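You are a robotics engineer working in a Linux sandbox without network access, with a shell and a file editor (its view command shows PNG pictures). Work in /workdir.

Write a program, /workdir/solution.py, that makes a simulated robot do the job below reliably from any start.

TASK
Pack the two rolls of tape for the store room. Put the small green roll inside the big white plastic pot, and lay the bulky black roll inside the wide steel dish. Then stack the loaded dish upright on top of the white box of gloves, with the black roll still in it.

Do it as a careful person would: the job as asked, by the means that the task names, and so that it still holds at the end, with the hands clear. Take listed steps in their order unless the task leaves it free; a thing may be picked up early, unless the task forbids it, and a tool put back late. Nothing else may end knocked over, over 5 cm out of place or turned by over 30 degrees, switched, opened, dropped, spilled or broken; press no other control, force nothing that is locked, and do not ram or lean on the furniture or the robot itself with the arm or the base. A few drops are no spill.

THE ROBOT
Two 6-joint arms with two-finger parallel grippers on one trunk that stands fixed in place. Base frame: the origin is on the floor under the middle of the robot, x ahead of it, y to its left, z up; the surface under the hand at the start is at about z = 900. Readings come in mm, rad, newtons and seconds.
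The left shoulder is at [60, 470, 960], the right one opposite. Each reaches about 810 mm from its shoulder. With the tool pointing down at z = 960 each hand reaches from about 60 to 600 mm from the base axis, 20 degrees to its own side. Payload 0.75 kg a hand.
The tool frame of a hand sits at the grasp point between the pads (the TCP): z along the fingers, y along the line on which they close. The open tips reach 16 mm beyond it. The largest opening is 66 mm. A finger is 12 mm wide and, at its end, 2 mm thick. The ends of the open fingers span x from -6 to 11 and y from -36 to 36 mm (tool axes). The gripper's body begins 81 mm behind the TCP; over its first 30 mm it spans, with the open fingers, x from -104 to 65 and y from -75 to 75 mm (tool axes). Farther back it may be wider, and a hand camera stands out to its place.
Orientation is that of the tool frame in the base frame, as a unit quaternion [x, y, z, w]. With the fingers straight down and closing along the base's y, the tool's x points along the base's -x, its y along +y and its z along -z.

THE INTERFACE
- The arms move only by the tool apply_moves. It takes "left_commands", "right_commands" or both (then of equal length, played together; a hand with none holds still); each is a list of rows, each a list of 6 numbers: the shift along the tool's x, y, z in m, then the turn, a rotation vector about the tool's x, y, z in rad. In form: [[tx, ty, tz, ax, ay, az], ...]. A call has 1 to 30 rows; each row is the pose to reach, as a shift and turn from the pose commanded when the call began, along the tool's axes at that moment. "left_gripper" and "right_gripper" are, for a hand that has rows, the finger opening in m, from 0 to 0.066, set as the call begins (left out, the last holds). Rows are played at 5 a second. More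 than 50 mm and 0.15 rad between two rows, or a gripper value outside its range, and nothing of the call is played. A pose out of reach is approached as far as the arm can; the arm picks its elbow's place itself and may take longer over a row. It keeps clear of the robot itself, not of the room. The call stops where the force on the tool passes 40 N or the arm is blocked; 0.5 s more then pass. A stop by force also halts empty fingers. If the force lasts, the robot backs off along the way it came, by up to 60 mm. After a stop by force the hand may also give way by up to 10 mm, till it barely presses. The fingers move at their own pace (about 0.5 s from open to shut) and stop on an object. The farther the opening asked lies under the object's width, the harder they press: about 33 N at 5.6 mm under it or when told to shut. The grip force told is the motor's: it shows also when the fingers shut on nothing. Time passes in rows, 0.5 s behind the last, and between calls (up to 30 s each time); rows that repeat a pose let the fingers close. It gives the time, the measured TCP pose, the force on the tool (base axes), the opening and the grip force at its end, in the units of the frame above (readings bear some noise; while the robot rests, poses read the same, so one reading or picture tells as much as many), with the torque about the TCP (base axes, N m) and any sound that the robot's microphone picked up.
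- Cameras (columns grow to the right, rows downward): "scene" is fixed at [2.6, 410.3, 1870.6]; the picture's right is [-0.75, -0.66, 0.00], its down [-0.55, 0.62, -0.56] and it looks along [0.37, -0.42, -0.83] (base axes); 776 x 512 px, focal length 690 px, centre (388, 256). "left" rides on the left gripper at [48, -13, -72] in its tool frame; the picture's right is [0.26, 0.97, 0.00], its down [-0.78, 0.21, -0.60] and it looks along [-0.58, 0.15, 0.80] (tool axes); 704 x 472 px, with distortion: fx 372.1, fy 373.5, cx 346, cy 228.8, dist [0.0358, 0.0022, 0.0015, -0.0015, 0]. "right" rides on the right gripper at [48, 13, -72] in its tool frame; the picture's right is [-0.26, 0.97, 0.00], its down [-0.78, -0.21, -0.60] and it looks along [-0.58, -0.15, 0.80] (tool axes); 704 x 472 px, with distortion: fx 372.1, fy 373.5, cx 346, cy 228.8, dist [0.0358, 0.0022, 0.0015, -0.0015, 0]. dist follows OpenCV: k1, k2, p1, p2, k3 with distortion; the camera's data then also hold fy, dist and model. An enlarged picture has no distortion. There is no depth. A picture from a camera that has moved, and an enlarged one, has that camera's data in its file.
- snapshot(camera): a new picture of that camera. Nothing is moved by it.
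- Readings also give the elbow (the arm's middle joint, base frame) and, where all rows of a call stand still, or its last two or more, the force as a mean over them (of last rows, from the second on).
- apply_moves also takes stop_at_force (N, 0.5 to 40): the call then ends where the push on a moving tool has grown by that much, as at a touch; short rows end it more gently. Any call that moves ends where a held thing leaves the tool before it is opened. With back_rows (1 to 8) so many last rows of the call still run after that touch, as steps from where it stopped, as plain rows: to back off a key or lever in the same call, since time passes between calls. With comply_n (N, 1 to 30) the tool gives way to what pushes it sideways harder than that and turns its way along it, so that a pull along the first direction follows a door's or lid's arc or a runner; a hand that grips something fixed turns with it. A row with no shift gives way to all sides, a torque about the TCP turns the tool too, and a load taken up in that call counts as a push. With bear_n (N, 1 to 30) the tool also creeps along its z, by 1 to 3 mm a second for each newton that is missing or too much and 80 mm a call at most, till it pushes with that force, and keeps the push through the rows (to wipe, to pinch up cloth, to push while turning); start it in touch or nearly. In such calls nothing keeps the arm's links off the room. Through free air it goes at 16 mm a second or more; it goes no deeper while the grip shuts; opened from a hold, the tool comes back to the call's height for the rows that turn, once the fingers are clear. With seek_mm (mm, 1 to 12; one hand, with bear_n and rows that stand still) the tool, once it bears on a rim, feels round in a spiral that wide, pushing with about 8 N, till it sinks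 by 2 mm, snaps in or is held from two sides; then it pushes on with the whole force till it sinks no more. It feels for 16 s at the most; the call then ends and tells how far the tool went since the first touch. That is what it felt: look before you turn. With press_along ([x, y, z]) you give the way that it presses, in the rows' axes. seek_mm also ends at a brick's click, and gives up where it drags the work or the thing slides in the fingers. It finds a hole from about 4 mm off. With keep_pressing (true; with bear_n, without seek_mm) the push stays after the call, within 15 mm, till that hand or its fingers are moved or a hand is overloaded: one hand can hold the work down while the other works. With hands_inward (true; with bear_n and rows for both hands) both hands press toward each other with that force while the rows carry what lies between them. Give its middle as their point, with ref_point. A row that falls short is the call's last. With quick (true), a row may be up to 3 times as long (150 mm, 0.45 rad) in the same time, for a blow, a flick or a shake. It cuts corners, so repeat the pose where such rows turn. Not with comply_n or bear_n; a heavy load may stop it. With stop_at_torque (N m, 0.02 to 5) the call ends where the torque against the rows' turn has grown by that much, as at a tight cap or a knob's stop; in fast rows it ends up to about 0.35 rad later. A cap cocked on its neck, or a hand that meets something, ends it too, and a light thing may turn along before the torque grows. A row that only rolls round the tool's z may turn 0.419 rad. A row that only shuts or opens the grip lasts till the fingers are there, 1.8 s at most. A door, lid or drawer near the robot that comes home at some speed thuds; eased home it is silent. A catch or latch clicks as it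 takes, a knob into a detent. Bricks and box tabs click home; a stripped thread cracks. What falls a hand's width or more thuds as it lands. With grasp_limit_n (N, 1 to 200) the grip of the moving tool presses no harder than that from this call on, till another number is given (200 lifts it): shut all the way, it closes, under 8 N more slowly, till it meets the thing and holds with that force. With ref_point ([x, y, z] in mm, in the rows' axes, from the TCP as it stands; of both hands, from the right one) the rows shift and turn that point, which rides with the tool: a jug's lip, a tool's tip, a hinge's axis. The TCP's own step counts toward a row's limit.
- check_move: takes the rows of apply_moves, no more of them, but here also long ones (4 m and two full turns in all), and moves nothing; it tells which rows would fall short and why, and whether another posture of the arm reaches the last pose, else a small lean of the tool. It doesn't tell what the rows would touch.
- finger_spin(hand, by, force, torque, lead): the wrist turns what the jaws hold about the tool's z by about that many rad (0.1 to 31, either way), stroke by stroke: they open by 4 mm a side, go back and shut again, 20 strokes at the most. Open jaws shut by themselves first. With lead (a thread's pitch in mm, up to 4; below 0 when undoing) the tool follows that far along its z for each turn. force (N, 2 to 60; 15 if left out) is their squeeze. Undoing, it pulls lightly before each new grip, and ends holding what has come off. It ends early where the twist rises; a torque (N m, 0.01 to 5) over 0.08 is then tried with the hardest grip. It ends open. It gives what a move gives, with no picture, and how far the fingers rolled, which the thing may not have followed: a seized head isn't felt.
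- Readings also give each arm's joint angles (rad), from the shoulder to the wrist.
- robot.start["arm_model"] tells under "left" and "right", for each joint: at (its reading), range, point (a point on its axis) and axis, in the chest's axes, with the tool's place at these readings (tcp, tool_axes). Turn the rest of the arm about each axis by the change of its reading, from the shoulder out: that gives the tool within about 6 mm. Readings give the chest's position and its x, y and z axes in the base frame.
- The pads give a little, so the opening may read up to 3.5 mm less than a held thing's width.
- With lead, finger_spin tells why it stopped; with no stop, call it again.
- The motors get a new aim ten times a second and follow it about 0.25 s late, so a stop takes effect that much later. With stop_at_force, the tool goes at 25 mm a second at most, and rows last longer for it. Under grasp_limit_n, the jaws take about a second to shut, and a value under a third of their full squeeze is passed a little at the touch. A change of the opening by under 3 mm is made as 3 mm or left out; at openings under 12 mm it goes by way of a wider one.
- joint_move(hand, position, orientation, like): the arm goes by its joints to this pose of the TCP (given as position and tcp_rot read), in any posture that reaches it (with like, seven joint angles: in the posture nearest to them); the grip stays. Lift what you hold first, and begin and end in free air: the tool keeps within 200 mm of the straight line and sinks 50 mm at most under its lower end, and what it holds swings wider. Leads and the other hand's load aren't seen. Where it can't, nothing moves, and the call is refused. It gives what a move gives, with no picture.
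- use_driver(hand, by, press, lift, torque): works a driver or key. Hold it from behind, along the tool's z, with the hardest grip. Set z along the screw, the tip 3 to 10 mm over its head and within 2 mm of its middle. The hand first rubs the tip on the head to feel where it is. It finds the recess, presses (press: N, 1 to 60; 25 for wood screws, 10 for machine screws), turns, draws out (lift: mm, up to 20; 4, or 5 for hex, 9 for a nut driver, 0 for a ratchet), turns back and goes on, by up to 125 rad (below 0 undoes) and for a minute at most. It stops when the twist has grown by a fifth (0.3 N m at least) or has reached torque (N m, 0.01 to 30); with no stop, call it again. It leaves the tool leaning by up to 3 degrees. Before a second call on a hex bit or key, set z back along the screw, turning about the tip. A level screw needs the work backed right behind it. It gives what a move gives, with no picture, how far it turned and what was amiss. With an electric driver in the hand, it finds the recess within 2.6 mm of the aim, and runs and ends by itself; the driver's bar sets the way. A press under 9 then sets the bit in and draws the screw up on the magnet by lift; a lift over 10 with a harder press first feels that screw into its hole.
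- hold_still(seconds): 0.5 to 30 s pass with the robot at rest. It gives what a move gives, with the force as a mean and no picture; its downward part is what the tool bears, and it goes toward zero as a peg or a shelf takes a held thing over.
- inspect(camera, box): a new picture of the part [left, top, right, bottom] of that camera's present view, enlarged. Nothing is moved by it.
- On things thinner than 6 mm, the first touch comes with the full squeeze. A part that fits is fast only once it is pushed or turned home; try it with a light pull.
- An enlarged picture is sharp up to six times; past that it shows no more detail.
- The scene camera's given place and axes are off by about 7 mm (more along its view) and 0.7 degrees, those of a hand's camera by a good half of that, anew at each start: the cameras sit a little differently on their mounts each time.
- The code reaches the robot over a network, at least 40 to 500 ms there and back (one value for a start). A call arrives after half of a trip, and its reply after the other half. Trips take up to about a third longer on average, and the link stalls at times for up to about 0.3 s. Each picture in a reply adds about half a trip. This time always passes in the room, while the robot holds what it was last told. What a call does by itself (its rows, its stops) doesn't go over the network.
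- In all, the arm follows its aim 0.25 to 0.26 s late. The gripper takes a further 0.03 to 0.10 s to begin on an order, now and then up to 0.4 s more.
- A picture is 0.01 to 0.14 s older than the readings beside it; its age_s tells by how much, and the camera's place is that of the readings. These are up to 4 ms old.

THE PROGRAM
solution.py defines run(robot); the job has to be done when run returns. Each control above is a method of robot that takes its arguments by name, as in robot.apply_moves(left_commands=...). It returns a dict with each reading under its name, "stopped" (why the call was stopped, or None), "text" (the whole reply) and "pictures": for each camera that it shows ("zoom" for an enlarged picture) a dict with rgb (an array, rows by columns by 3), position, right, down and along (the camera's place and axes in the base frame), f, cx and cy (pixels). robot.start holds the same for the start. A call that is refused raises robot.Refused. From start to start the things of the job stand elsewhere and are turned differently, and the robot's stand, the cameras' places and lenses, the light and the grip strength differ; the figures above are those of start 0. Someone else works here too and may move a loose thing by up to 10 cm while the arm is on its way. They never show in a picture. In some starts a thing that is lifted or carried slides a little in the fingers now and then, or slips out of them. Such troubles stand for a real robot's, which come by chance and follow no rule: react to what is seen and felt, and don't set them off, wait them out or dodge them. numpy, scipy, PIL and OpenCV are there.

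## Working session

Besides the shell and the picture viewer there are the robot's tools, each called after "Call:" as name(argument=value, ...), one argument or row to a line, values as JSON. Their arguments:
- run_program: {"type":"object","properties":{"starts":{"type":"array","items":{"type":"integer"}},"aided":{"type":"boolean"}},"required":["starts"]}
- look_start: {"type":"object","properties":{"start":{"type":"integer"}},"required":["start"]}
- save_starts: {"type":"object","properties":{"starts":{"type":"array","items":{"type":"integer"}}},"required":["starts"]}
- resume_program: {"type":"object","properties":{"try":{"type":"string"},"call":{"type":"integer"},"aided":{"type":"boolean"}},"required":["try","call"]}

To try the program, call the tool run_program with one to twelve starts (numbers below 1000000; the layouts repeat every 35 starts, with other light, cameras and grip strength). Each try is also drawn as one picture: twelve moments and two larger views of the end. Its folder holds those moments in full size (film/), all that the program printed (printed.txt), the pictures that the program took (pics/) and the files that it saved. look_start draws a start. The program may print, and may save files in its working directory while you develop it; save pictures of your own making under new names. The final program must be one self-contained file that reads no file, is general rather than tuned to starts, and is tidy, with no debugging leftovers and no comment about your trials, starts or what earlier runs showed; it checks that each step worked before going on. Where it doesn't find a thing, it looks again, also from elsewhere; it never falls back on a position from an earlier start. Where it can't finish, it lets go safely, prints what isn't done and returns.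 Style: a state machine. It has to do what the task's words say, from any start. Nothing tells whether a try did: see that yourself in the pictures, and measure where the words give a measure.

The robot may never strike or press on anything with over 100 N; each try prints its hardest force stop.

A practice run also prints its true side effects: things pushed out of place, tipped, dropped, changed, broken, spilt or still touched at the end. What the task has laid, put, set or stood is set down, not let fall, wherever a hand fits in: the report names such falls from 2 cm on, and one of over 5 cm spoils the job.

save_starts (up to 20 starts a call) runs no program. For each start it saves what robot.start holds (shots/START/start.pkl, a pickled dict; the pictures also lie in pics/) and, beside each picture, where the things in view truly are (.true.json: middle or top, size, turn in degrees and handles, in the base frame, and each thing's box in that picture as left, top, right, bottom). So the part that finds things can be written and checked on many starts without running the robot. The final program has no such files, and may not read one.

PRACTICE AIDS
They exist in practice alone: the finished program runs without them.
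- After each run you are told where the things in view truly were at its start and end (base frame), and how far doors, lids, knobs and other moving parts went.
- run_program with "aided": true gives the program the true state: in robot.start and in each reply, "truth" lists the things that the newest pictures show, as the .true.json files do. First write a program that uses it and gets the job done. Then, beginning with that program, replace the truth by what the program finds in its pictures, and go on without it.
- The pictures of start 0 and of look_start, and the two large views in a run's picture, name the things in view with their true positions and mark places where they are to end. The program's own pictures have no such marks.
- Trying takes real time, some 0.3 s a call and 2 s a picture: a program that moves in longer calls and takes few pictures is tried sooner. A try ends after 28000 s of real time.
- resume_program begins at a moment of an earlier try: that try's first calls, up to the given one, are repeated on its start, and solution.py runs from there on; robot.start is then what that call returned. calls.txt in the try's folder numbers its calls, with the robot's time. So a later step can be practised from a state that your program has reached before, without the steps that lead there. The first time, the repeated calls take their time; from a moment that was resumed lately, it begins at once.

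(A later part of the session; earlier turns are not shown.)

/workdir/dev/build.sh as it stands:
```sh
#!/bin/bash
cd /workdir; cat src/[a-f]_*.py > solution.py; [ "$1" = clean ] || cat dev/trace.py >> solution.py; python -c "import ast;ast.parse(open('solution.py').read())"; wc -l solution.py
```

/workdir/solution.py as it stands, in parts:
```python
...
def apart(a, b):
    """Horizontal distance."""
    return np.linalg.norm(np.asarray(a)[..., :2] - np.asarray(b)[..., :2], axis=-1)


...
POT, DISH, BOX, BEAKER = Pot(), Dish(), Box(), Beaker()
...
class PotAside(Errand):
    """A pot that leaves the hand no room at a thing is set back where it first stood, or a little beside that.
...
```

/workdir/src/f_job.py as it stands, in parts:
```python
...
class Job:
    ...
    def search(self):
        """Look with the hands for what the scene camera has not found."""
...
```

```bash
cd /workdir; for s in 16 1506 51 13 4 25; do echo == $s; grep -E 'hold|While|scene pot' runs/024_start$s/trace.txt | cut -c1-120; done
```

```text
== 16
   scene pot [333.1 196.1 900. ] tilt0.0 q0.85 o0.85 s1.00  TRUE [334.0, 199.0] z900.0 t0
   hold gap 2.2 [ 352.8  259.1 1050.4]  TRUE [333.0, 201.0] z929.0 t1  TRUE [333.0, 201.0] z929.0 t1
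   hold gap 2.2 [ 339.   286.1 1064.5]  TRUE [320.0, 227.0] z944.0 t0  TRUE [320.0, 227.0] z944.0 t0
== 1506
   scene pot [457.1 262.6 900. ] tilt0.0 q0.93 o0.93 s1.00  TRUE [446.0, 262.0] z900.0 t0
   hold gap 2.4 [ 389.5  287.8 1057.3]  TRUE [438.0, 258.0] z930.0 t1  TRUE [438.0, 258.0] z930.0 t1
   hold gap 2.4 [ 366.3  269.6 1061.7]  TRUE [414.0, 241.0] z932.0 t2  TRUE [414.0, 241.0] z932.0 t2
== 51
   scene pot [325.7 209.6 900. ] tilt0.0 q0.85 o0.85 s1.00  TRUE [334.0, 199.0] z900.0 t0
   hold gap 2.0 [ 352.6  259.  1046.1]  TRUE [331.0, 200.0] z928.0 t2  TRUE [331.0, 200.0] z928.0 t2
   hold gap 2.0 [ 338.9  285.7 1065.3]  TRUE [319.0, 227.0] z948.0 t1  TRUE [319.0, 227.0] z948.0 t1
== 13
   scene pot [345.2 126.8 900. ] tilt0.0 q0.84 o0.84 s1.00  TRUE [346.0, 124.0] z900.0 t0
   hold gap 2.2 [ 310.5  170.7 1052.9]  TRUE [347.0, 130.0] z927.0 t2  TRUE [347.0, 130.0] z927.0 t2
   hold gap 2.2 [ 317.1  174.4 1056.9]  TRUE [351.0, 131.0] z929.0 t4  TRUE [351.0, 131.0] z929.0 t4
== 4
   scene pot [351.9 126.1 900. ] tilt0.0 q0.84 o0.84 s1.00  TRUE [354.0, 132.0] z900.0 t0
   hold gap 2.2 [ 317.2  182.4 1054.3]  TRUE [353.0, 136.0] z929.0 t2  TRUE [353.0, 136.0] z929.0 t2
   hold gap 2.2 [ 320.1  183.8 1064.2]  TRUE [355.0, 136.0] z939.0 t2  TRUE [355.0, 136.0] z939.0 t2
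== 25
   scene pot [418.4 316.8 900. ] tilt0.0 q0.87 o0.87 s1.00  TRUE [417.0, 314.0] z900.0 t0
   hold gap 3.0 [ 408.8  372.4 1051.8]  TRUE [426.0, 315.0] z921.0 t1  TRUE [426.0, 315.0] z921.0 t1
   hold gap 3.0 [ 407.7  364.4 1066.2]  TRUE [426.0, 310.0] z932.0 t2  TRUE [426.0, 310.0] z932.0 t2
```

```bash
cd /workdir; cat > dev/inj_pot.py <<'E'

CRAMPED=-1
_omf=PotAside.may_free
def _mf(self,bench,shape):
    _omf(self,bench,shape); return self.home is None and POT in bench.places and POT in bench.first_seen and apart(bench.places[POT].foot,bench.first_seen[POT].foot)>40
PotAside.may_free=_mf
E
dev/build.sh; cat dev/inj_pot.py >> solution.py
```

```text
1949 solution.py
```

Call:
run_program(
  starts=[3010,3015,3020,3025,3029,3032,3033,3035],
  aided=true,
)

```text
start 3010: the program ran to its end; ended at 238 s after 166 calls; force stops 0; side effects: none; picture: runs/025_start3010/film.png
truly, at the start (base frame, mm): insulating tape middle [630.0, 272.0, 909.0], turned -135.0 degrees; waste water pot middle [354.0, 149.0, 965.0], turned 116.0 degrees; duct tape middle [311.0, -222.0, 924.0], turned -86.0 degrees; parts dish top [390.0, -30.0, 914.0], turned -90.0 degrees; steel parts dish middle [390.0, -30.0, 921.0], turned -90.0 degrees; box of nitrile gloves middle [540.0, 70.0, 933.0], turned -90.0 degrees; coarse filter middle [565.0, -455.0, 950.0], turned -99.0 degrees; beaker middle [550.0, 400.0, 947.0], turned -90.0 degrees; absolute filter middle [545.0, -360.0, 950.0], turned -86.0 degrees; salt pot middle [570.0, 510.0, 930.0], turned -90.0 degrees; weighing dish middle [530.0, 615.0, 912.0], turned -90.0 degrees; clogged filter middle [570.0, -270.0, 950.0], turned -77.0 degrees; flask of salt water middle [690.0, 390.0,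 972.0], turned -90.0 degrees; memory card middle [530.0, -180.0, 902.0], turned -78.0 degrees
truly, at the end (base frame, mm): insulating tape middle [354.0, 166.0, 913.0], turned -146.0 degrees; waste water pot middle [354.0, 149.0, 965.0], turned 115.0 degrees; duct tape middle [533.0, 71.0, 1004.0], turned -120.0 degrees; steel parts dish middle [534.0, 75.0, 987.0], turned -135.0 degrees; box of nitrile gloves middle [540.0, 70.0, 933.0], turned -90.0 degrees; coarse filter middle [565.0, -455.0, 950.0], turned -99.0 degrees; absolute filter middle [545.0, -360.0, 950.0], turned -86.0 degrees; clogged filter middle [570.0, -270.0, 950.0], turned -77.0 degrees
truly, parts that move: cleaner spray trigger turns from 0 (shut) to 20 (open) degrees: -0 at the start, -0 to -0 on the way, -0 at the end; generator head turns from 0 (shut) to 100 (open) degrees: -0 at the start, -0 to -0 on the way, -0 at the end; generator switch turns from -12 (shut) to 12 (open) degrees: -12 at the start, -12 to -12 on the way, -12 at the end; top drawer slides from 0 (shut) to 475 (open) mm: 0 at the start, 0 to 0 on the way, 0 at the end; fan switch turns from -12 (shut) to 12 (open) degrees: -12 at the start, -12 to -12 on the way, -12 at the end; fan speed dial turns from -120 (shut) to 120 (open) degrees: -120 at the start, -120 to -120 on the way, -120 at the end; second drawer slides from 0 (shut) to 475 (open) mm: 0 at the start, 0 to 0 on the way, 0 at the end
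All done.

start 3015: the program ran to its end; ended at 248 s after 174 calls; force stops 0; side effects: none; picture: runs/025_start3015/film.png
truly, at the start (base frame, mm): insulating tape middle [639.0, 170.0, 909.0], turned 48.0 degrees; waste water pot middle [306.0, 145.0, 965.0], turned -136.0 degrees; duct tape middle [349.0, -350.0, 924.0], turned -171.0 degrees; parts dish top [308.0, -55.0, 914.0], turned -13.0 degrees; steel parts dish middle [308.0, -55.0, 921.0], turned -13.0 degrees; box of nitrile gloves middle [540.0, -30.0, 933.0], turned -90.0 degrees; absolute filter middle [545.0, -460.0, 950.0], turned -86.0 degrees; weighing dish middle [530.0, 515.0, 912.0], turned -90.0 degrees; coarse filter middle [565.0, -555.0, 950.0], turned -99.0 degrees; clogged filter middle [570.0, -370.0, 950.0], turned -77.0 degrees; salt pot middle [570.0, 410.0, 930.0], turned -90.0 degrees; beaker middle [550.0, 300.0, 947.0], turned -90.0 degrees; spare jar middle [430.0, 750.0, 939.0], turned -90.0 degrees; memory card middle [530.0, -280.0, 902.0], turned -78.0 degrees; stirring spoon middle [590.0, 660.0, 907.0], turned -83.0 degrees
truly, at the end (base frame, mm): insulating tape middle [315.0, 159.0, 913.0], turned 13.0 degrees; waste water pot middle [306.0, 145.0, 965.0], turned -136.0 degrees; duct tape middle [525.0, -29.0, 1004.0], turned -148.0 degrees; parts dish top [521.0, -31.0, 980.0], turned -24.0 degrees; steel parts dish middle [521.0, -31.0, 987.0], turned -24.0 degrees; box of nitrile gloves middle [529.0, -33.0, 933.0], turned -90.0 degrees; weighing dish middle [530.0, 515.0, 912.0], turned -90.0 degrees; salt pot middle [570.0, 410.0, 930.0], turned -90.0 degrees; beaker middle [550.0, 300.0, 947.0], turned -90.0 degrees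; coarse filter middle [565.0, -555.0, 950.0], turned -99.0 degrees; absolute filter middle [545.0, -460.0, 950.0], turned -86.0 degrees; stirring spoon middle [590.0, 660.0, 907.0], turned -83.0 degrees
truly, parts that move: cleaner spray trigger turns from 0 (shut) to 20 (open) degrees: -0 at the start, -0 to -0 on the way, -0 at the end; generator head turns from 0 (shut) to 100 (open) degrees: -0 at the start, -0 to -0 on the way, -0 at the end; lab balance tare button slides from 0 (shut) to 2 (open) mm: -0 at the start, -0 to -0 on the way, -0 at the end; generator switch turns from -12 (shut) to 12 (open) degrees: -12 at the start, -12 to -12 on the way, -12 at the end; top drawer slides from 0 (shut) to 475 (open) mm: 0 at the start, 0 to 0 on the way, 0 at the end; fan speed dial turns from -120 (shut) to 120 (open) degrees: -120 at the start, -120 to -120 on the way, -120 at the end; second drawer slides from 0 (shut) to 475 (open) mm: 0 at the start, 0 to 0 on the way, 0 at the end; fan switch turns from -12 (shut) to 12 (open) degrees: -12 at the start, -12 to -12 on the way, -12 at the end
All done.

start 3020: the program ran to its end; ended at 393 s after 201 calls; force stops 0; side effects: none; picture: runs/025_start3020/film.png
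truly, at the start (base frame, mm): insulating tape middle [586.0, 192.0, 909.0], turned -44.0 degrees; waste water pot middle [312.0, 84.0, 965.0], turned -107.0 degrees; duct tape middle [359.0, -366.0, 924.0], turned -62.0 degrees; parts dish top [333.0, -105.0, 914.0], turned -167.0 degrees; steel parts dish middle [333.0, -105.0, 921.0], turned -167.0 degrees; box of nitrile gloves middle [532.0, 17.0, 933.0], turned 88.0 degrees; absolute filter middle [545.0, -460.0, 950.0], turned -86.0 degrees; weighing dish middle [530.0, 515.0, 912.0], turned -90.0 degrees; coarse filter middle [565.0, -555.0, 950.0], turned -99.0 degrees; clogged filter middle [570.0, -370.0, 950.0], turned -77.0 degrees; salt pot middle [570.0, 410.0, 930.0], turned -90.0 degrees; beaker middle [550.0, 300.0, 947.0], turned -90.0 degrees; spare jar middle [430.0, 750.0, 939.0], turned -90.0 degrees; memory card middle [530.0, -280.0, 902.0], turned -78.0 degrees; stirring spoon middle [590.0, 660.0, 907.0], turned -83.0 degrees
truly, at the end (base frame, mm): insulating tape middle [330.0, 91.0, 913.0], turned -85.0 degrees; waste water pot middle [312.0, 86.0, 965.0], turned -106.0 degrees; duct tape middle [526.0, -6.0, 1004.0], turned -48.0 degrees; parts dish top [523.0, -3.0, 980.0], turned 180.0 degrees; steel parts dish middle [523.0, -3.0, 987.0], turned 180.0 degrees; box of nitrile gloves middle [527.0, 13.0, 933.0], turned 88.0 degrees; absolute filter middle [545.0, -460.0, 950.0], turned -86.0 degrees; weighing dish middle [530.0, 515.0, 912.0], turned -90.0 degrees; salt pot middle [570.0, 410.0, 930.0], turned -90.0 degrees; coarse filter middle [565.0, -555.0, 950.0], turned -99.0 degrees; beaker middle [550.0, 300.0, 947.0], turned -90.0 degrees; clogged filter middle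 [570.0, -370.0, 950.0], turned -77.0 degrees; spare jar middle [430.0, 750.0, 939.0], turned -90.0 degrees; memory card middle [530.0, -280.0, 902.0], turned -78.0 degrees; stirring spoon middle [590.0, 660.0, 907.0], turned -83.0 degrees
truly, parts that move: lab balance tare button slides from 0 (shut) to 2 (open) mm: -0 at the start, -0 to -0 on the way, -0 at the end; generator head turns from 0 (shut) to 100 (open) degrees: -0 at the start, -0 to -0 on the way, -0 at the end; generator switch turns from -12 (shut) to 12 (open) degrees: -12 at the start, -12 to -12 on the way, -12 at the end; fan speed dial turns from -120 (shut) to 120 (open) degrees: -120 at the start, -120 to -120 on the way, -120 at the end; fan switch turns from -12 (shut) to 12 (open) degrees: -12 at the start, -12 to -12 on the way, -12 at the end; cleaner spray trigger turns from 0 (shut) to 20 (open) degrees: -0 at the start, -0 to -0 on the way, -0 at the end
All done.

start 3025: the program ran to its end; ended at 298 s after 191 calls; force stops 0; side effects: none; picture: runs/025_start3025/film.png
truly, at the start (base frame, mm): insulating tape middle [437.0, 273.0, 909.0], turned -59.0 degrees; waste water pot middle [314.0, 119.0, 965.0], turned 76.0 degrees; duct tape middle [346.0, -345.0, 924.0], turned 160.0 degrees; parts dish top [313.0, -84.0, 914.0], turned 73.0 degrees; steel parts dish middle [313.0, -84.0, 921.0], turned 73.0 degrees; box of nitrile gloves middle [540.0, 20.0, 933.0], turned -90.0 degrees; absolute filter middle [545.0, -410.0, 950.0], turned -86.0 degrees; coarse filter middle [565.0, -505.0, 950.0], turned -99.0 degrees; weighing dish middle [530.0, 565.0, 912.0], turned -90.0 degrees; beaker middle [550.0, 350.0, 947.0], turned -90.0 degrees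; salt pot middle [570.0, 460.0, 930.0], turned -90.0 degrees; clogged filter middle [570.0, -320.0, 950.0], turned -77.0 degrees; memory card middle [530.0, -230.0, 902.0], turned -78.0 degrees; spare jar middle [430.0, 800.0, 939.0], turned -90.0 degrees; stirring spoon middle [590.0, 710.0, 907.0], turned -83.0 degrees
truly, at the end (base frame, mm): insulating tape middle [329.0, 118.0, 913.0], turned -90.0 degrees; waste water pot middle [314.0, 119.0, 965.0], turned 76.0 degrees; duct tape middle [538.0, 16.0, 1004.0], turned -158.0 degrees; parts dish top [535.0, 14.0, 980.0], turned 85.0 degrees; steel parts dish middle [535.0, 14.0, 987.0], turned 85.0 degrees; box of nitrile gloves middle [540.0, 19.0, 933.0], turned -90.0 degrees; absolute filter middle [545.0, -410.0, 950.0], turned -86.0 degrees; coarse filter middle [565.0, -505.0, 950.0], turned -99.0 degrees; clogged filter middle [570.0, -320.0, 950.0], turned -77.0 degrees; memory card middle [530.0, -230.0, 902.0], turned -78.0 degrees
truly, parts that move: cleaner spray trigger turns from 0 (shut) to 20 (open) degrees: -0 at the start, -0 to -0 on the way, -0 at the end; lab balance tare button slides from 0 (shut) to 2 (open) mm: -0 at the start, -0 to -0 on the way, -0 at the end; generator switch turns from -12 (shut) to 12 (open) degrees: -12 at the start, -12 to -12 on the way, -12 at the end; top drawer slides from 0 (shut) to 475 (open) mm: 0 at the start, 0 to 0 on the way, 0 at the end; fan switch turns from -12 (shut) to 12 (open) degrees: -12 at the start, -12 to -12 on the way, -12 at the end; fan speed dial turns from -120 (shut) to 120 (open) degrees: -120 at the start, -120 to -120 on the way, -120 at the end; second drawer slides from 0 (shut) to 475 (open) mm: 0 at the start, 0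 to 0 on the way, 0 at the end; generator head turns from 0 (shut) to 100 (open) degrees: -0 at the start, -0 to -0 on the way, -0 at the end
All done.

start 3029: the program ran to its end; ended at 281 s after 159 calls; force stops 0; side effects: none; picture: runs/025_start3029/film.png
truly, at the start (base frame, mm): insulating tape middle [411.0, 249.0, 909.0], turned 148.0 degrees; waste water pot middle [355.0, 111.0, 965.0], turned 95.0 degrees; duct tape middle [319.0, -296.0, 924.0], turned -78.0 degrees; parts dish top [337.0, -90.0, 914.0], turned -84.0 degrees; steel parts dish middle [337.0, -90.0, 921.0], turned -84.0 degrees; box of nitrile gloves middle [540.0, -30.0, 933.0], turned -90.0 degrees; absolute filter middle [545.0, -460.0, 950.0], turned -86.0 degrees; weighing dish middle [530.0, 515.0, 912.0], turned -90.0 degrees; coarse filter middle [565.0, -555.0, 950.0], turned -99.0 degrees; clogged filter middle [570.0, -370.0, 950.0], turned -77.0 degrees; salt pot middle [570.0, 410.0, 930.0], turned -90.0 degrees; beaker middle [550.0, 300.0, 947.0], turned -90.0 degrees; spare jar middle [430.0, 750.0, 939.0], turned -90.0 degrees; memory card middle [530.0, -280.0, 902.0], turned -78.0 degrees; stirring spoon middle [590.0, 660.0, 907.0], turned -83.0 degrees
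truly, at the end (base frame, mm): insulating tape middle [369.0, 110.0, 913.0], turned 150.0 degrees; waste water pot middle [354.0, 112.0, 965.0], turned 95.0 degrees; duct tape middle [538.0, -31.0, 1004.0], turned -84.0 degrees; parts dish top [535.0, -30.0, 980.0], turned -99.0 degrees; steel parts dish middle [535.0, -30.0, 987.0], turned -99.0 degrees; box of nitrile gloves middle [540.0, -30.0, 933.0], turned -90.0 degrees; weighing dish middle [530.0, 515.0, 912.0], turned -90.0 degrees; salt pot middle [570.0, 410.0, 930.0], turned -90.0 degrees; beaker middle [550.0, 300.0, 947.0], turned -90.0 degrees; spare jar middle [430.0, 750.0, 939.0], turned -90.0 degrees; stirring spoon middle [590.0, 660.0, 907.0], turned -83.0 degrees
truly, parts that move: cleaner spray trigger turns from 0 (shut) to 20 (open) degrees: -0 at the start, -0 to -0 on the way, -0 at the end; generator switch turns from -12 (shut) to 12 (open) degrees: -12 at the start, -12 to -12 on the way, -12 at the end; generator head turns from 0 (shut) to 100 (open) degrees: -0 at the start, -0 to -0 on the way, -0 at the end; lab balance tare button slides from 0 (shut) to 2 (open) mm: -0 at the start, -0 to -0 on the way, -0 at the end; top drawer slides from 0 (shut) to 475 (open) mm: 0 at the start, 0 to 0 on the way, 0 at the end; second drawer slides from 0 (shut) to 475 (open) mm: 0 at the start, 0 to 0 on the way, 0 at the end; fan switch turns from -12 (shut) to 12 (open) degrees: -12 at the start, -12 to -12 on the way, -12 at the end
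All done.

start 3032: the program ran to its end; ended at 342 s after 232 calls; force stops 0; side effects: none; picture: runs/025_start3032/film.png
truly, at the start (base frame, mm): insulating tape middle [549.0, 310.0, 909.0], turned -9.0 degrees; waste water pot middle [417.0, 169.0, 965.0], turned 167.0 degrees; duct tape middle [438.0, -355.0, 924.0], turned 17.0 degrees; parts dish top [406.0, -19.0, 914.0], turned 111.0 degrees; steel parts dish middle [406.0, -19.0, 921.0], turned 111.0 degrees; box of nitrile gloves middle [590.0, 70.0, 933.0], turned -90.0 degrees; beaker middle [600.0, 400.0, 947.0], turned -90.0 degrees; absolute filter middle [595.0, -360.0, 950.0], turned -86.0 degrees; coarse filter middle [615.0, -455.0, 950.0], turned -99.0 degrees; salt pot middle [620.0, 510.0, 930.0], turned -90.0 degrees; weighing dish middle [580.0, 615.0, 912.0], turned -90.0 degrees; clogged filter middle [620.0, -270.0, 950.0], turned -77.0 degrees
truly, at the end (base frame, mm): insulating tape middle [398.0, 182.0, 913.0], turned -26.0 degrees; waste water pot middle [407.0, 163.0, 965.0], turned 169.0 degrees; duct tape middle [584.0, 69.0, 1004.0], turned 15.0 degrees; parts dish top [585.0, 73.0, 980.0], turned 77.0 degrees; steel parts dish middle [585.0, 73.0, 987.0], turned 77.0 degrees; box of nitrile gloves middle [590.0, 70.0, 933.0], turned -90.0 degrees; beaker middle [600.0, 400.0, 947.0], turned -90.0 degrees; salt pot middle [620.0, 510.0, 930.0], turned -90.0 degrees; weighing dish middle [580.0, 615.0, 912.0], turned -90.0 degrees
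truly, parts that move: generator switch turns from -12 (shut) to 12 (open) degrees: -12 at the start, -12 to -12 on the way, -12 at the end; cleaner spray trigger turns from 0 (shut) to 20 (open) degrees: -0 at the start, -0 to -0 on the way, -0 at the end; generator head turns from 0 (shut) to 100 (open) degrees: -0 at the start, -0 to -0 on the way, -0 at the end; top drawer slides from 0 (shut) to 475 (open) mm: 0 at the start, 0 to 0 on the way, 0 at the end; fan switch turns from -12 (shut) to 12 (open) degrees: -12 at the start, -12 to -12 on the way, -12 at the end; fan speed dial turns from -120 (shut) to 120 (open) degrees: -120 at the start, -120 to -120 on the way, -120 at the end; second drawer slides from 0 (shut) to 475 (open) mm: 0 at the start, 0 to 0 on the way, 0 at the end
All done.

start 3033: the program ran to its end; ended at 248 s after 183 calls; force stops 0; side effects: none; picture: runs/025_start3033/film.png
truly, at the start (base frame, mm): insulating tape middle [549.0, 147.0, 909.0], turned 35.0 degrees; waste water pot middle [353.0, 157.0, 965.0], turned -55.0 degrees; duct tape middle [332.0, -366.0, 924.0], turned 169.0 degrees; parts dish top [362.0, -165.0, 914.0], turned 42.0 degrees; steel parts dish middle [362.0, -165.0, 921.0], turned 42.0 degrees; box of nitrile gloves middle [540.0, -30.0, 933.0], turned -90.0 degrees; absolute filter middle [545.0, -460.0, 950.0], turned -86.0 degrees; weighing dish middle [530.0, 515.0, 912.0], turned -90.0 degrees; coarse filter middle [565.0, -555.0, 950.0], turned -99.0 degrees; clogged filter middle [570.0, -370.0, 950.0], turned -77.0 degrees; salt pot middle [570.0, 410.0, 930.0], turned -90.0 degrees; spare jar middle [430.0, 750.0, 939.0], turned -90.0 degrees; memory card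 middle [530.0, -280.0, 902.0], turned -78.0 degrees; stirring spoon middle [590.0, 660.0, 907.0], turned -83.0 degrees
truly, at the end (base frame, mm): insulating tape middle [342.0, 165.0, 913.0], turned 17.0 degrees; waste water pot middle [352.0, 156.0, 965.0], turned -53.0 degrees; duct tape middle [534.0, -38.0, 1004.0], turned -163.0 degrees; parts dish top [532.0, -38.0, 980.0], turned 41.0 degrees; steel parts dish middle [532.0, -38.0, 987.0], turned 41.0 degrees; box of nitrile gloves middle [535.0, -33.0, 933.0], turned -90.0 degrees; absolute filter middle [545.0, -460.0, 950.0], turned -86.0 degrees; coarse filter middle [565.0, -555.0, 950.0], turned -99.0 degrees; clogged filter middle [570.0, -370.0, 950.0], turned -77.0 degrees; memory card middle [530.0, -280.0, 902.0], turned -78.0 degrees
truly, parts that move: generator head turns from 0 (shut) to 100 (open) degrees: -0 at the start, -0 to -0 on the way, -0 at the end; generator switch turns from -12 (shut) to 12 (open) degrees: -12 at the start, -12 to -12 on the way, -12 at the end; top drawer slides from 0 (shut) to 475 (open) mm: 0 at the start, 0 to 0 on the way, 0 at the end; fan switch turns from -12 (shut) to 12 (open) degrees: -12 at the start, -12 to -12 on the way, -12 at the end; fan speed dial turns from -120 (shut) to 120 (open) degrees: -120 at the start, -120 to -120 on the way, -120 at the end; second drawer slides from 0 (shut) to 475 (open) mm: 0 at the start, 0 to 0 on the way, 0 at the end
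While putting the green roll inside the pot: the green roll is no longer under the hand.
All done.

start 3035: the program ran to its end; ended at 603 s after 401 calls; force stops 0; side effects: none; picture: runs/025_start3035/film.png
truly, at the start (base frame, mm): insulating tape middle [642.0, 291.0, 909.0], turned -143.0 degrees; waste water pot middle [417.0, 314.0, 965.0], turned 105.0 degrees; duct tape middle [418.0, -268.0, 924.0], turned -52.0 degrees; parts dish top [372.0, 46.0, 914.0], turned 105.0 degrees; steel parts dish middle [372.0, 46.0, 921.0], turned 105.0 degrees; box of nitrile gloves middle [581.0, 112.0, 933.0], turned -96.0 degrees; beaker middle [600.0, 450.0, 947.0], turned -90.0 degrees; coarse filter middle [615.0, -405.0, 950.0], turned -99.0 degrees; absolute filter middle [595.0, -310.0, 950.0], turned -86.0 degrees; salt pot middle [620.0, 560.0, 930.0], turned -90.0 degrees; weighing dish middle [580.0, 665.0, 912.0], turned -90.0 degrees
truly, at the end (base frame, mm): insulating tape middle [430.0, 321.0, 913.0], turned -169.0 degrees; waste water pot middle [417.0, 314.0, 965.0], turned 105.0 degrees; duct tape middle [581.0, 116.0, 1004.0], turned 70.0 degrees; parts dish top [578.0, 119.0, 980.0], turned 124.0 degrees; steel parts dish middle [578.0, 119.0, 987.0], turned 124.0 degrees; box of nitrile gloves middle [581.0, 112.0, 933.0], turned -96.0 degrees; coarse filter middle [615.0, -405.0, 950.0], turned -99.0 degrees; absolute filter middle [595.0, -310.0, 950.0], turned -86.0 degrees
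truly, parts that move: generator switch turns from -12 (shut) to 12 (open) degrees: -12 at the start, -12 to -12 on the way, -12 at the end; generator head turns from 0 (shut) to 100 (open) degrees: -0 at the start, -0 to -0 on the way, -0 at the end; fan switch turns from -12 (shut) to 12 (open) degrees: -12 at the start, -12 to -12 on the way, -12 at the end; top drawer slides from 0 (shut) to 475 (open) mm: 0 at the start, 0 to 0 on the way, 0 at the end; fan speed dial turns from -120 (shut) to 120 (open) degrees: -120 at the start, -120 to -120 on the way, -120 at the end; second drawer slides from 0 (shut) to 475 (open) mm: 0 at the start, 0 to 0 on the way, 0 at the end
While laying the black roll inside the dish: the black roll has not come to rest at the height expected.
While laying the black roll inside the dish: the black roll has not come to rest at the height expected.
While laying the black roll inside the dish: the black roll has not come to rest at the height expected.
All done.
```

```bash
cd /workdir; grep -l "PICK pot" runs/025_*/trace.txt; grep -E "PICK pot|PUT_BACK|scene pot" -A1 runs/025_start3032/trace.txt | cut -c1-150; echo; sed -n '/PREVIEW black/,/PREVIEW dish/p' runs/025_start3035/trace.txt | cut -c1-250
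```

```text
runs/025_start3032/trace.txt
   scene pot [425.8 168.8 900. ] tilt0.0 q0.83 o0.83 s1.00  TRUE [417.0, 169.0] z900.0 t0
   [9] search green roll none
--
   scene pot [442.9 257.5 900. ] tilt0.0 q0.74 o0.74 s1.00  TRUE [435.0, 257.0] z900.0 t0
   shift [-14.9  -3.2   0. ]
--
[34] t63 PICK pot left 
   plan 0 Stance(azimuth=120, side=1, pitch=0)
--
[49] t88 PUT_BACK pot left 
   hold gap 2.2 [ 369.6  213.7 1071.1]  TRUE [407.0, 168.0] z946.0 t1  TRUE [407.0, 168.0] z946.0 t1
--
   scene pot [401.1 159.9 900. ] tilt0.0 q0.87 o0.87 s1.00  TRUE [407.0, 163.0] z900.0 t0
   glass [[596.4 402.6  37.  995. ]] [600.0, 400.0, 947.0]

[64] t96 PREVIEW black roll right 
   [66] hand dish [376.3  49.2 901. ] tilt1.8 q0.95 o0.95 s0.90 near [371.7  55.1 900. ]  TRUE [372.0, 46.0] z900.0 t0
   [68] hand dish [371.9  50.8 900.8] tilt1.1 q0.96 o0.96 s0.95 near [370.9  52.  899.9]  TRUE [372.0, 46.0] z900.0 t0
   [71] hand dish [376.1  49.5 897.9] tilt0.7 q0.99 o0.99 s0.87 near [375.2  49.6 902.1]  TRUE [372.0, 46.0] z900.0 t0
   shift [-3.9  3.4  0. ]
[72] t114 PICK black roll right 
   plan 16 Stance(azimuth=150, side=-1, pitch=36)
   [75] hand black roll [ 421.  -269.5  898.7] tilt1.5 q0.98 o0.98 s0.92 near [ 418.8 -255.9  900. ]  TRUE [418.0, -268.0] z900.0 t0
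   [77] hand black roll [ 421.2 -264.1  898.4] tilt1.2 q0.93 o0.93 s0.96 near [ 419.7 -264.   897.6]  TRUE [418.0, -268.0] z900.0 t0
   [79] hand black roll [ 418.8 -269.7  898.9] tilt0.3 q0.96 o0.96 s1.00 near [ 418.6 -267.9  898.7]  TRUE [418.0, -268.0] z900.0 t0
   plan 16 Stance(azimuth=270, side=1, pitch=36)
   [84] hand black roll [ 418.3 -259.5  904.2] tilt1.5 q0.90 o0.90 s0.72 near [ 418.6 -268.6  898.6]  TRUE [418.0, -268.0] z900.0 t0
   [90] last black roll [ 418.9 -261.8  902.4] tilt0.0 q1.00 o1.00 s0.65 d [-0.1  0.3 -0.4]
   feel True 967:7.4/6 958:-0.6/6 939:0.9/5 932:4.2/11 932:4.5/16 xy [2.5 1.1]
   gap 24.3 grip 28 [ 418.1 -308.   936.4]
   hold gap 23.2 [ 408.3 -313.5  941.5]  TRUE [405.0, -275.0] z901.0 t1  TRUE [372.0, 46.0] z900.0 t0
[98] t157 CARRY black roll right Stance(azimuth=270, side=1, pitch=36)
   glance [-43.3  25.   30. ]
   hold gap 21.0 [ 356.5   31.6 1047.1]  TRUE [341.0, 70.0] z982.0 t18  TRUE [372.0, 46.0] z900.0 t0
[103] t164 AIM black roll right 
   [104] confirm dish [372.2  54.5 901.6] tilt0.1 q1.00 o1.00 s0.22 aim [375.1  51.8 898.8] 28  TRUE [372.0, 46.0] z900.0 t0
   hold gap 21.0 [ 394.7   14.4 1013.8]  TRUE [379.0, 52.0] z950.0 t17  TRUE [372.0, 46.0] z900.0 t0
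[110] t171 SET_DOWN black roll right Stance(azimuth=300, side=1, pitch=36)
   feel True 993:-0.3/-0 983:3.2/-1 974:8.9/2 968:11.7/3 962:6.6/8 962:5.9/9 xy [0.8 0.2]
   hold gap 20.2 [397.4   9.3 967.7]  TRUE [384.0, 47.0] z908.0 t19  TRUE [372.0, 46.0] z900.0 t0
   [118] confirm black roll [379.3  69.5 916. ] tilt1.7 q0.20 o0.20 s0.33 aim [376.3  51.9 912.8] 16  TRUE [384.0, 47.0] z908.0 t19
While laying the black roll inside the dish: the black roll has not come to rest at the height expected.
[119] t181 RECOVER black roll right 
[120] t183 PUT_BACK black roll right 
   hold gap 20.2 [ 372.5 -253.4  980.8]  TRUE [416.0, -264.0] z916.0 t20  TRUE [372.0, 46.0] z900.0 t0
   feel True 962:0.8/-4 958:-0.1/-4 954:3.9/-2 950:6.7/1 946:6.9/6 942:9.4/16 xy [2.1 0.8]
   gap 28.5 grip 0 [ 372.8 -259.8  943.9]
[131] t202 SURVEY black roll right 
   scene black roll [ 414.8 -257.   900. ] tilt0.0 q0.97 o0.97 s1.00  TRUE [414.0, -269.0] z900.0 t0
   glass [[605.3 447.7  37.  995. ]] [600.0, 450.0, 947.0]
[135] t208 PREVIEW black roll right 
   [137] hand dish [371.9  51.5 900.2] tilt0.1 q0.99 o0.99 s0.94 near [375.1  51.8 898.8]  TRUE [372.0, 46.0] z900.0 t0
   [139] hand dish [371.8  49.6 900.5] tilt1.0 q0.97 o0.97 s0.96 near [371.6  51.6 900.1]  TRUE [372.0, 46.0] z900.0 t0
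   [142] hand dish [376.2  49.3 897.8] tilt0.9 q0.96 o0.97 s0.88 near [375.2  49.5 902. ]  TRUE [372.0, 46.0] z900.0 t0
   shift [-3.4  4.1  0. ]
[143] t226 PICK black roll right 
   plan 16 Stance(azimuth=150, side=-1, pitch=36)
   [146] hand black roll [ 417.6 -269.8  898.5] tilt1.3 q1.00 o1.00 s0.94 near [ 415.3 -256.4  900. ]  TRUE [414.0, -269.0] z900.0 t0
   [148] hand black roll [ 415.9 -265.9  898.3] tilt0.9 q0.94 o0.94 s0.97 near [ 415.2 -265.8  897.7]  TRUE [414.0, -269.0] z900.0 t0
   [150] hand black roll [ 415.3 -271.1  898.8] tilt0.4 q0.96 o0.96 s1.00 near [ 414.5 -269.3  898.7]  TRUE [414.0, -269.0] z900.0 t0
   plan 16 Stance(azimuth=270, side=1, pitch=36)
   [155] hand black roll [ 414.5 -261.   904.1] tilt1.5 q0.93 o0.93 s0.71 near [ 414.5 -270.   898.4]  TRUE [414.0, -269.0] z900.0 t0
   [157] last black roll [ 414.5 -263.3  902.5] tilt0.0 q0.99 o0.99 s0.65 d [-0.7  0.2 -0.2]
   feel True 967:0.5/8 958:1.2/6 939:-0.1/8 932:4.5/11 932:3.7/12 xy [2.2 2.2]
   gap 24.6 grip 29 [ 413.1 -309.2  935.7]
   hold gap 22.2 [ 403.5 -316.7  944. ]  TRUE [401.0, -278.0] z899.0 t5  TRUE [372.0, 46.0] z900.0 t0
[165] t266 CARRY black roll right Stance(azimuth=270, side=1, pitch=36)
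   glance [-43.3  25.   30. ]
   hold gap 19.9 [ 359.4   35.3 1043.2]  TRUE [341.0, 71.0] z984.0 t15  TRUE [372.0, 46.0] z900.0 t0
[170] t272 AIM black roll right 
   [171] confirm dish [371.7  54.6 902. ] tilt0.1 q0.91 o0.91 s0.22 aim [375.7  52.4 899.1] 28  TRUE [372.0, 46.0] z900.0 t0
   hold gap 19.9 [ 394.2   11.9 1008.9]  TRUE [376.0, 47.0] z951.0 t14  TRUE [372.0, 46.0] z900.0 t0
[177] t279 SET_DOWN black roll right Stance(azimuth=300, side=1, pitch=36)
   feel True 993:3.5/1 983:7.1/2 974:5.2/1 968:1.3/4 962:4.1/4 957:5.9/9 957:4.8/8 xy [0.5 1.1]
   hold gap 19.8 [397.6  10.9 961.9]  TRUE [380.0, 46.0] z910.0 t13  TRUE [372.0, 46.0] z900.0 t0
   [186] confirm black roll [375.6  55.8 930.2] tilt5.6 q0.88 o0.88 s0.24 aim [376.8  53.8 913.1] 16  TRUE [380.0, 46.0] z910.0 t13
While laying the black roll inside the dish: the black roll has not come to rest at the height expected.
[187] t290 RECOVER black roll right 
[188] t292 PUT_BACK black roll right 
   hold gap 19.6 [ 368.8 -256.1  980.3]  TRUE [412.0, -263.0] z925.0 t15  TRUE [372.0, 46.0] z900.0 t0
   feel True 962:2.4/-3 958:4.3/-1 954:4.2/2 950:5.1/4 946:1.2/4 942:4.2/9 942:3.6/15 xy [0.9 1. ]
   gap 27.8 grip 1 [ 367.6 -260.5  942. ]
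[200] t312 SURVEY black roll right 
   scene black roll [ 410.7 -253.6  900. ] tilt0.0 q0.95 o0.95 s1.00  TRUE [409.0, -267.0] z900.0 t0
   glass [[606.  448.3  37.  995. ]] [600.0, 450.0, 947.0]
[204] t318 PREVIEW black roll right 
   [206] hand dish [371.2  51.6 900.1] tilt0.2 q0.97 o0.97 s0.94 near [375.7  52.4 899.1]  TRUE [372.0, 46.0] z900.0 t0
   [208] hand dish [372.7  50.2 900.7] tilt0.8 q0.97 o0.97 s0.95 near [371.7  52.2 900.4]  TRUE [372.0, 46.0] z900.0 t0
   [211] hand dish [375.5  49.5 897.8] tilt0.8 q0.97 o0.99 s0.88 near [375.3  49.4 901.7]  TRUE [372.0, 46.0] z900.0 t0
   shift [-3.7  3.8  0. ]
[212] t336 PICK black roll right 
   plan 16 Stance(azimuth=150, side=-1, pitch=36)
   [215] hand black roll [ 413.4 -267.5  898.8] tilt1.4 q0.99 o0.99 s0.92 near [ 410.4 -253.9  900. ]  TRUE [409.0, -267.0] z900.0 t0
   [217] hand black roll [ 410.6 -264.3  898.7] tilt0.7 q0.94 o0.94 s0.96 near [ 410.  -263.6  897.9]  TRUE [409.0, -267.0] z900.0 t0
   [219] hand black roll [ 410.  -268.2  898.9] tilt0.3 q0.96 o0.96 s1.00 near [ 409.2 -266.8  898.9]  TRUE [409.0, -267.0] z900.0 t0
   plan 16 Stance(azimuth=270, side=1, pitch=36)
   [224] hand black roll [ 409.5 -258.1  904.3] tilt1.5 q0.93 o0.93 s0.71 near [ 409.8 -267.2  898.6]  TRUE [409.0, -267.0] z900.0 t0
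   [227] last black roll [ 409.8 -260.5  902.5] tilt0.0 q0.99 o0.99 s0.65 d [-0.3  0.2 -0.4]
   feel True 967:1.0/6 958:0.6/7 939:-0.5/7 932:4.8/12 932:4.3/16 xy [1.9 3.4]
   gap 24.1 grip 29 [ 408.7 -305.8  936.3]
   hold gap 20.6 [ 400.5 -316.1  944.9]  TRUE [399.0, -277.0] z898.0 t6  TRUE [372.0, 46.0] z900.0 t0
[235] t376 CARRY black roll right Stance(azimuth=270, side=1, pitch=36)
   glance [-43.3  25.   30. ]
   hold gap 19.2 [ 358.    34.3 1042.7]  TRUE [339.0, 69.0] z988.0 t13  TRUE [372.0, 46.0] z900.0 t0
[240] t383 AIM black roll right 
   [241] confirm dish [371.7  54.4 902. ] tilt0.1 q0.97 o0.97 s0.24 aim [375.4  52.2 898.8] 28  TRUE [372.0, 46.0] z900.0 t0
   hold gap 19.2 [ 393.8   12.1 1006.3]  TRUE [375.0, 47.0] z953.0 t12  TRUE [372.0, 46.0] z900.0 t0
[247] t390 SET_DOWN black roll right Stance(azimuth=300, side=1, pitch=36)
   feel True 993:8.2/1 983:4.1/-2 974:7.4/3 968:1.4/5 962:1.6/5 957:4.2/12 957:3.4/8 xy [0.8 1.2]
   hold gap 19.2 [397.6  10.7 960.2]  TRUE [379.0, 45.0] z911.0 t12  TRUE [372.0, 46.0] z900.0 t0
   [256] confirm black roll [374.7  53.2 930.1] tilt5.7 q1.00 o1.00 s0.24 aim [376.4  53.4 912.8] 16  TRUE [379.0, 45.0] z911.0 t12
While laying the black roll inside the dish: the black roll has not come to rest at the height expected.
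[257] t402 RECOVER black roll right 
[258] t404 PUT_BACK black roll right 
   hold gap 18.8 [ 362.6 -252.5  984.2]  TRUE [406.0, -258.0] z927.0 t16  TRUE [372.0, 46.0] z900.0 t0
   feel True 962:1.9/-4 958:0.5/-3 954:2.6/-2 950:5.1/0 946:5.8/2 942:5.1/10 942:3.1/13 xy [0.7 0. ]
   gap 28.1 grip 0 [ 363.4 -258.8  939.9]
[270] t424 SURVEY black roll right 
   scene black roll [ 405.6 -249.6  900. ] tilt0.0 q0.97 o0.97 s1.00  TRUE [404.0, -262.0] z900.0 t0
   glass [[605.7 448.1  37.  995. ]] [600.0, 450.0, 947.0]
[274] t429 PREVIEW black roll right 
   [276] hand dish [371.   51.  899.9] tilt0.2 q0.98 o0.98 s0.94 near [375.4  52.2 898.8]  TRUE [372.0, 46.0] z900.0 t0
   [278] hand dish [371.9  50.  900.7] tilt1.1 q0.97 o0.97 s0.95 near [371.4  51.6 900.1]  TRUE [372.0, 46.0] z900.0 t0
   [281] hand dish [376.5  49.7 897.4] tilt0.8 q0.93 o0.95 s0.88 near [375.5  49.2 902.2]  TRUE [372.0, 46.0] z900.0 t0
   shift [-3.7  3.7  0. ]
[282] t447 PICK black roll right 
   plan 16 Stance(azimuth=150, side=-1, pitch=36)
   [285] hand black roll [ 407.8 -263.2  899. ] tilt1.2 q0.99 o0.99 s0.94 near [ 405.6 -249.7  900. ]  TRUE [404.0, -262.0] z900.0 t0
   [287] hand black roll [ 406.3 -260.1  898.4] tilt0.7 q0.95 o0.95 s0.97 near [ 405.2 -259.3  898.2]  TRUE [404.0, -262.0] z900.0 t0
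   [289] hand black roll [ 405.7 -264.   898.9] tilt0.4 q0.96 o0.96 s1.00 near [ 404.5 -262.4  898.6]  TRUE [404.0, -262.0] z900.0 t0
   plan 16 Stance(azimuth=150, side=-1, pitch=36)
   [293] hand black roll [ 399.2 -259.4  895.3] tilt1.9 q1.00 o1.00 s0.68 near [ 405.1 -262.6  898.4]  TRUE [404.0, -262.0] z900.0 t0
   [295] last black roll [ 402.2 -260.   896.7] tilt0.0 q1.00 o1.00 s0.62 d [-0.3  0.1 -0.1]
   feel True 962:-0.3/4 953:0.7/7 934:0.4/8 927:5.6/14 927:5.1/17 xy [2.5 0.9]
   gap 23.8 grip 29 [ 361.9 -238.   931.2]
   hold gap 22.8 [ 350.4 -244.3  935.6]  TRUE [389.0, -271.0] z899.0 t2  TRUE [372.0, 46.0] z900.0 t0
[303] t482 CARRY black roll right Stance(azimuth=150, side=-1, pitch=36)
   glance [ 37.5 -65.    0. ]
   hold gap 22.8 [ 367.8  -15.1 1015.3]  TRUE [415.0, -19.0] z977.0 t6  TRUE [372.0, 46.0] z900.0 t0
[307] t487 AIM black roll right 
   [308] confirm dish [374.5  45.8 899.2] tilt0.1 q0.87 o0.87 s0.18 aim [375.4  52.1 898.3] 28  TRUE [372.0, 46.0] z900.0 t0
   hold gap 22.6 [ 329.5   48.5 1006.6]  TRUE [377.0, 44.0] z969.0 t5  TRUE [372.0, 46.0] z900.0 t0
[311] t491 SET_DOWN black roll right Stance(azimuth=180, side=-1, pitch=36)
   feel True 992:5.7/3 982:0.4/3 973:-1.1/-1 967:0.8/3 961:-2.1/4 956:0.3/1 952:0.3/0 949:1.2/4 946:3.1/9 946:2.4/5 943:5.0/13 943:4.5/12 xy [0.4 0.8]
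   hold gap 22.6 [328.1  50.2 947.8]  TRUE [376.0, 46.0] z912.0 t4  TRUE [373.0, 45.0] z898.0 t3
   gap 28.6 grip 0 [327.6  50.8 948.5]
[326] t509 CHECK black roll right 
   [329] hand black roll [376.6  50.5 915.2] tilt1.7 q1.00 o1.00 s1.00 near [375.4  52.1 912.3]  TRUE [373.0, 42.0] z914.0 t0
   [329] confirm dish [376.9  55.  901.3] tilt1.8 q0.96 o0.96 s0.56 aim [376.9  50.8 901.2] 8  TRUE [373.0, 46.0] z900.0 t0
   [331] hand black roll [374.2  45.4 913.6] tilt0.4 q1.00 o1.00 s1.00 near [373.1  46.  913.1]  TRUE [373.0, 42.0] z914.0 t0
   [331] confirm dish [374.6  49.4 899.9] tilt0.3 q0.95 o0.95 s0.50 aim [374.3  45.5 899.6] 8  TRUE [373.0, 46.0] z900.0 t0
   [334] hand black roll [369.9  46.  910.6] tilt0.8 q0.92 o1.00 s1.00 near [373.3  44.7 913. ]  TRUE [373.0, 42.0] z914.0 t0
   [334] confirm dish [369.3  50.2 896.5] tilt0.9 q0.84 o0.84 s0.40 aim [369.7  45.9 896.6] 8  TRUE [373.0, 46.0] z900.0 t0
[334] t523 SURVEY black roll right 
   scene black roll [378.6  45.9 911.1] tilt0.0 q0.83 o0.83 s1.00  TRUE [373.0, 42.0] z914.0 t0
   glass [[605.6 448.   37.  995. ]] [600.0, 450.0, 947.0]
[337] t530 PREVIEW dish left 
```

```bash
cd /workdir; cat > dev/q7.py <<'E'
import re,glob,sys
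thing=sys.argv[1]; rows=[]
for f in sorted(glob.glob('runs/0[12]*/trace.txt')):
    if int(f[5:8])<int(sys.argv[2]): continue
    L=open(f).read().splitlines()
    for i,l in enumerate(L):
        m=re.search(r'CARRY %s (\w+) Stance\(azimuth=(\d+), side=(-?1), pitch=(-?\d+)'%thing,l)
        if m and i>3 and 'gap' in L[i-2]:
            g=re.search(r'gap ([\d.]+) grip (\d+)',L[i-2]); 
            if not g: continue
            ts=[];res='?'
            for k in L[i+1:i+30]:
                h=re.search(r'hold gap ([\d.]+).*?TRUE .*? t(\d+)',k)
                if h: ts.append('%s/t%s'%h.groups())
                if 'While' in k: res=k[-50:];break
                if 'CHECK' in k: res='ok';break
            rows.append((abs(int(m[4])),f[5:-10],m[1][0],m[2],m[3],m[4],g[1],g[2],'touch' if 'feel True' in L[i-3] else '-',' '.join(ts),res))
for r in sorted(rows):
    if r[0]>=int(sys.argv[3]): print(*r[1:])
import collections; print(collections.Counter(r[0] for r in rows))
E
python dev/q7.py "black roll" 15 24
```

```text
015_start1 r 0 -1 -24 17.6 29 - 17.6/t4 17.6/t2 17.6/t0 ok
018_start57 r 135 -1 24 22.6 33 - 20.4/t10 20.4/t10 20.4/t9 ok
018_start64 r 300 1 24 22.2 33 - 20.2/t7 20.2/t6 20.0/t5 ok
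019_start66 r 270 1 24 20.4 33 - 20.1/t4 20.1/t2 20.1/t2 ok
025_start3032 r 135 -1 24 22.7 33 - 20.5/t11 20.5/t10 20.5/t10 ok
016_start34 r 0 -1 -36 20.7 34 - 20.7/t2 20.7/t2 20.4/t2 ok
016_start8 r 135 1 36 23.2 33 touch 23.0/t2 23.0/t1 23.0/t2 ok
018_start60 r 150 -1 36 23.8 33 touch 19.6/t9 19.6/t8 19.0/t11 ok
018_start68 r 285 -1 -36 22.2 33 - 21.8/t2 21.8/t1 21.8/t2 ok
019_start65 r 150 1 -36 20.6 33 - 19.9/t3 19.9/t2 19.9/t2 ok
025_start3035 r 150 -1 36 23.8 29 touch 22.8/t6 22.6/t5 22.6/t4 ok
025_start3035 r 270 1 36 24.1 29 touch 19.2/t13 19.2/t12 19.2/t12  roll has not come to rest at the height expected.
025_start3035 r 270 1 36 24.3 28 touch 21.0/t18 21.0/t17 20.2/t19  roll has not come to rest at the height expected.
025_start3035 r 270 1 36 24.6 29 touch 19.9/t15 19.9/t14 19.8/t13  roll has not come to rest at the height expected.
Counter({0: 28, 12: 17, 36: 9, 24: 5})
```

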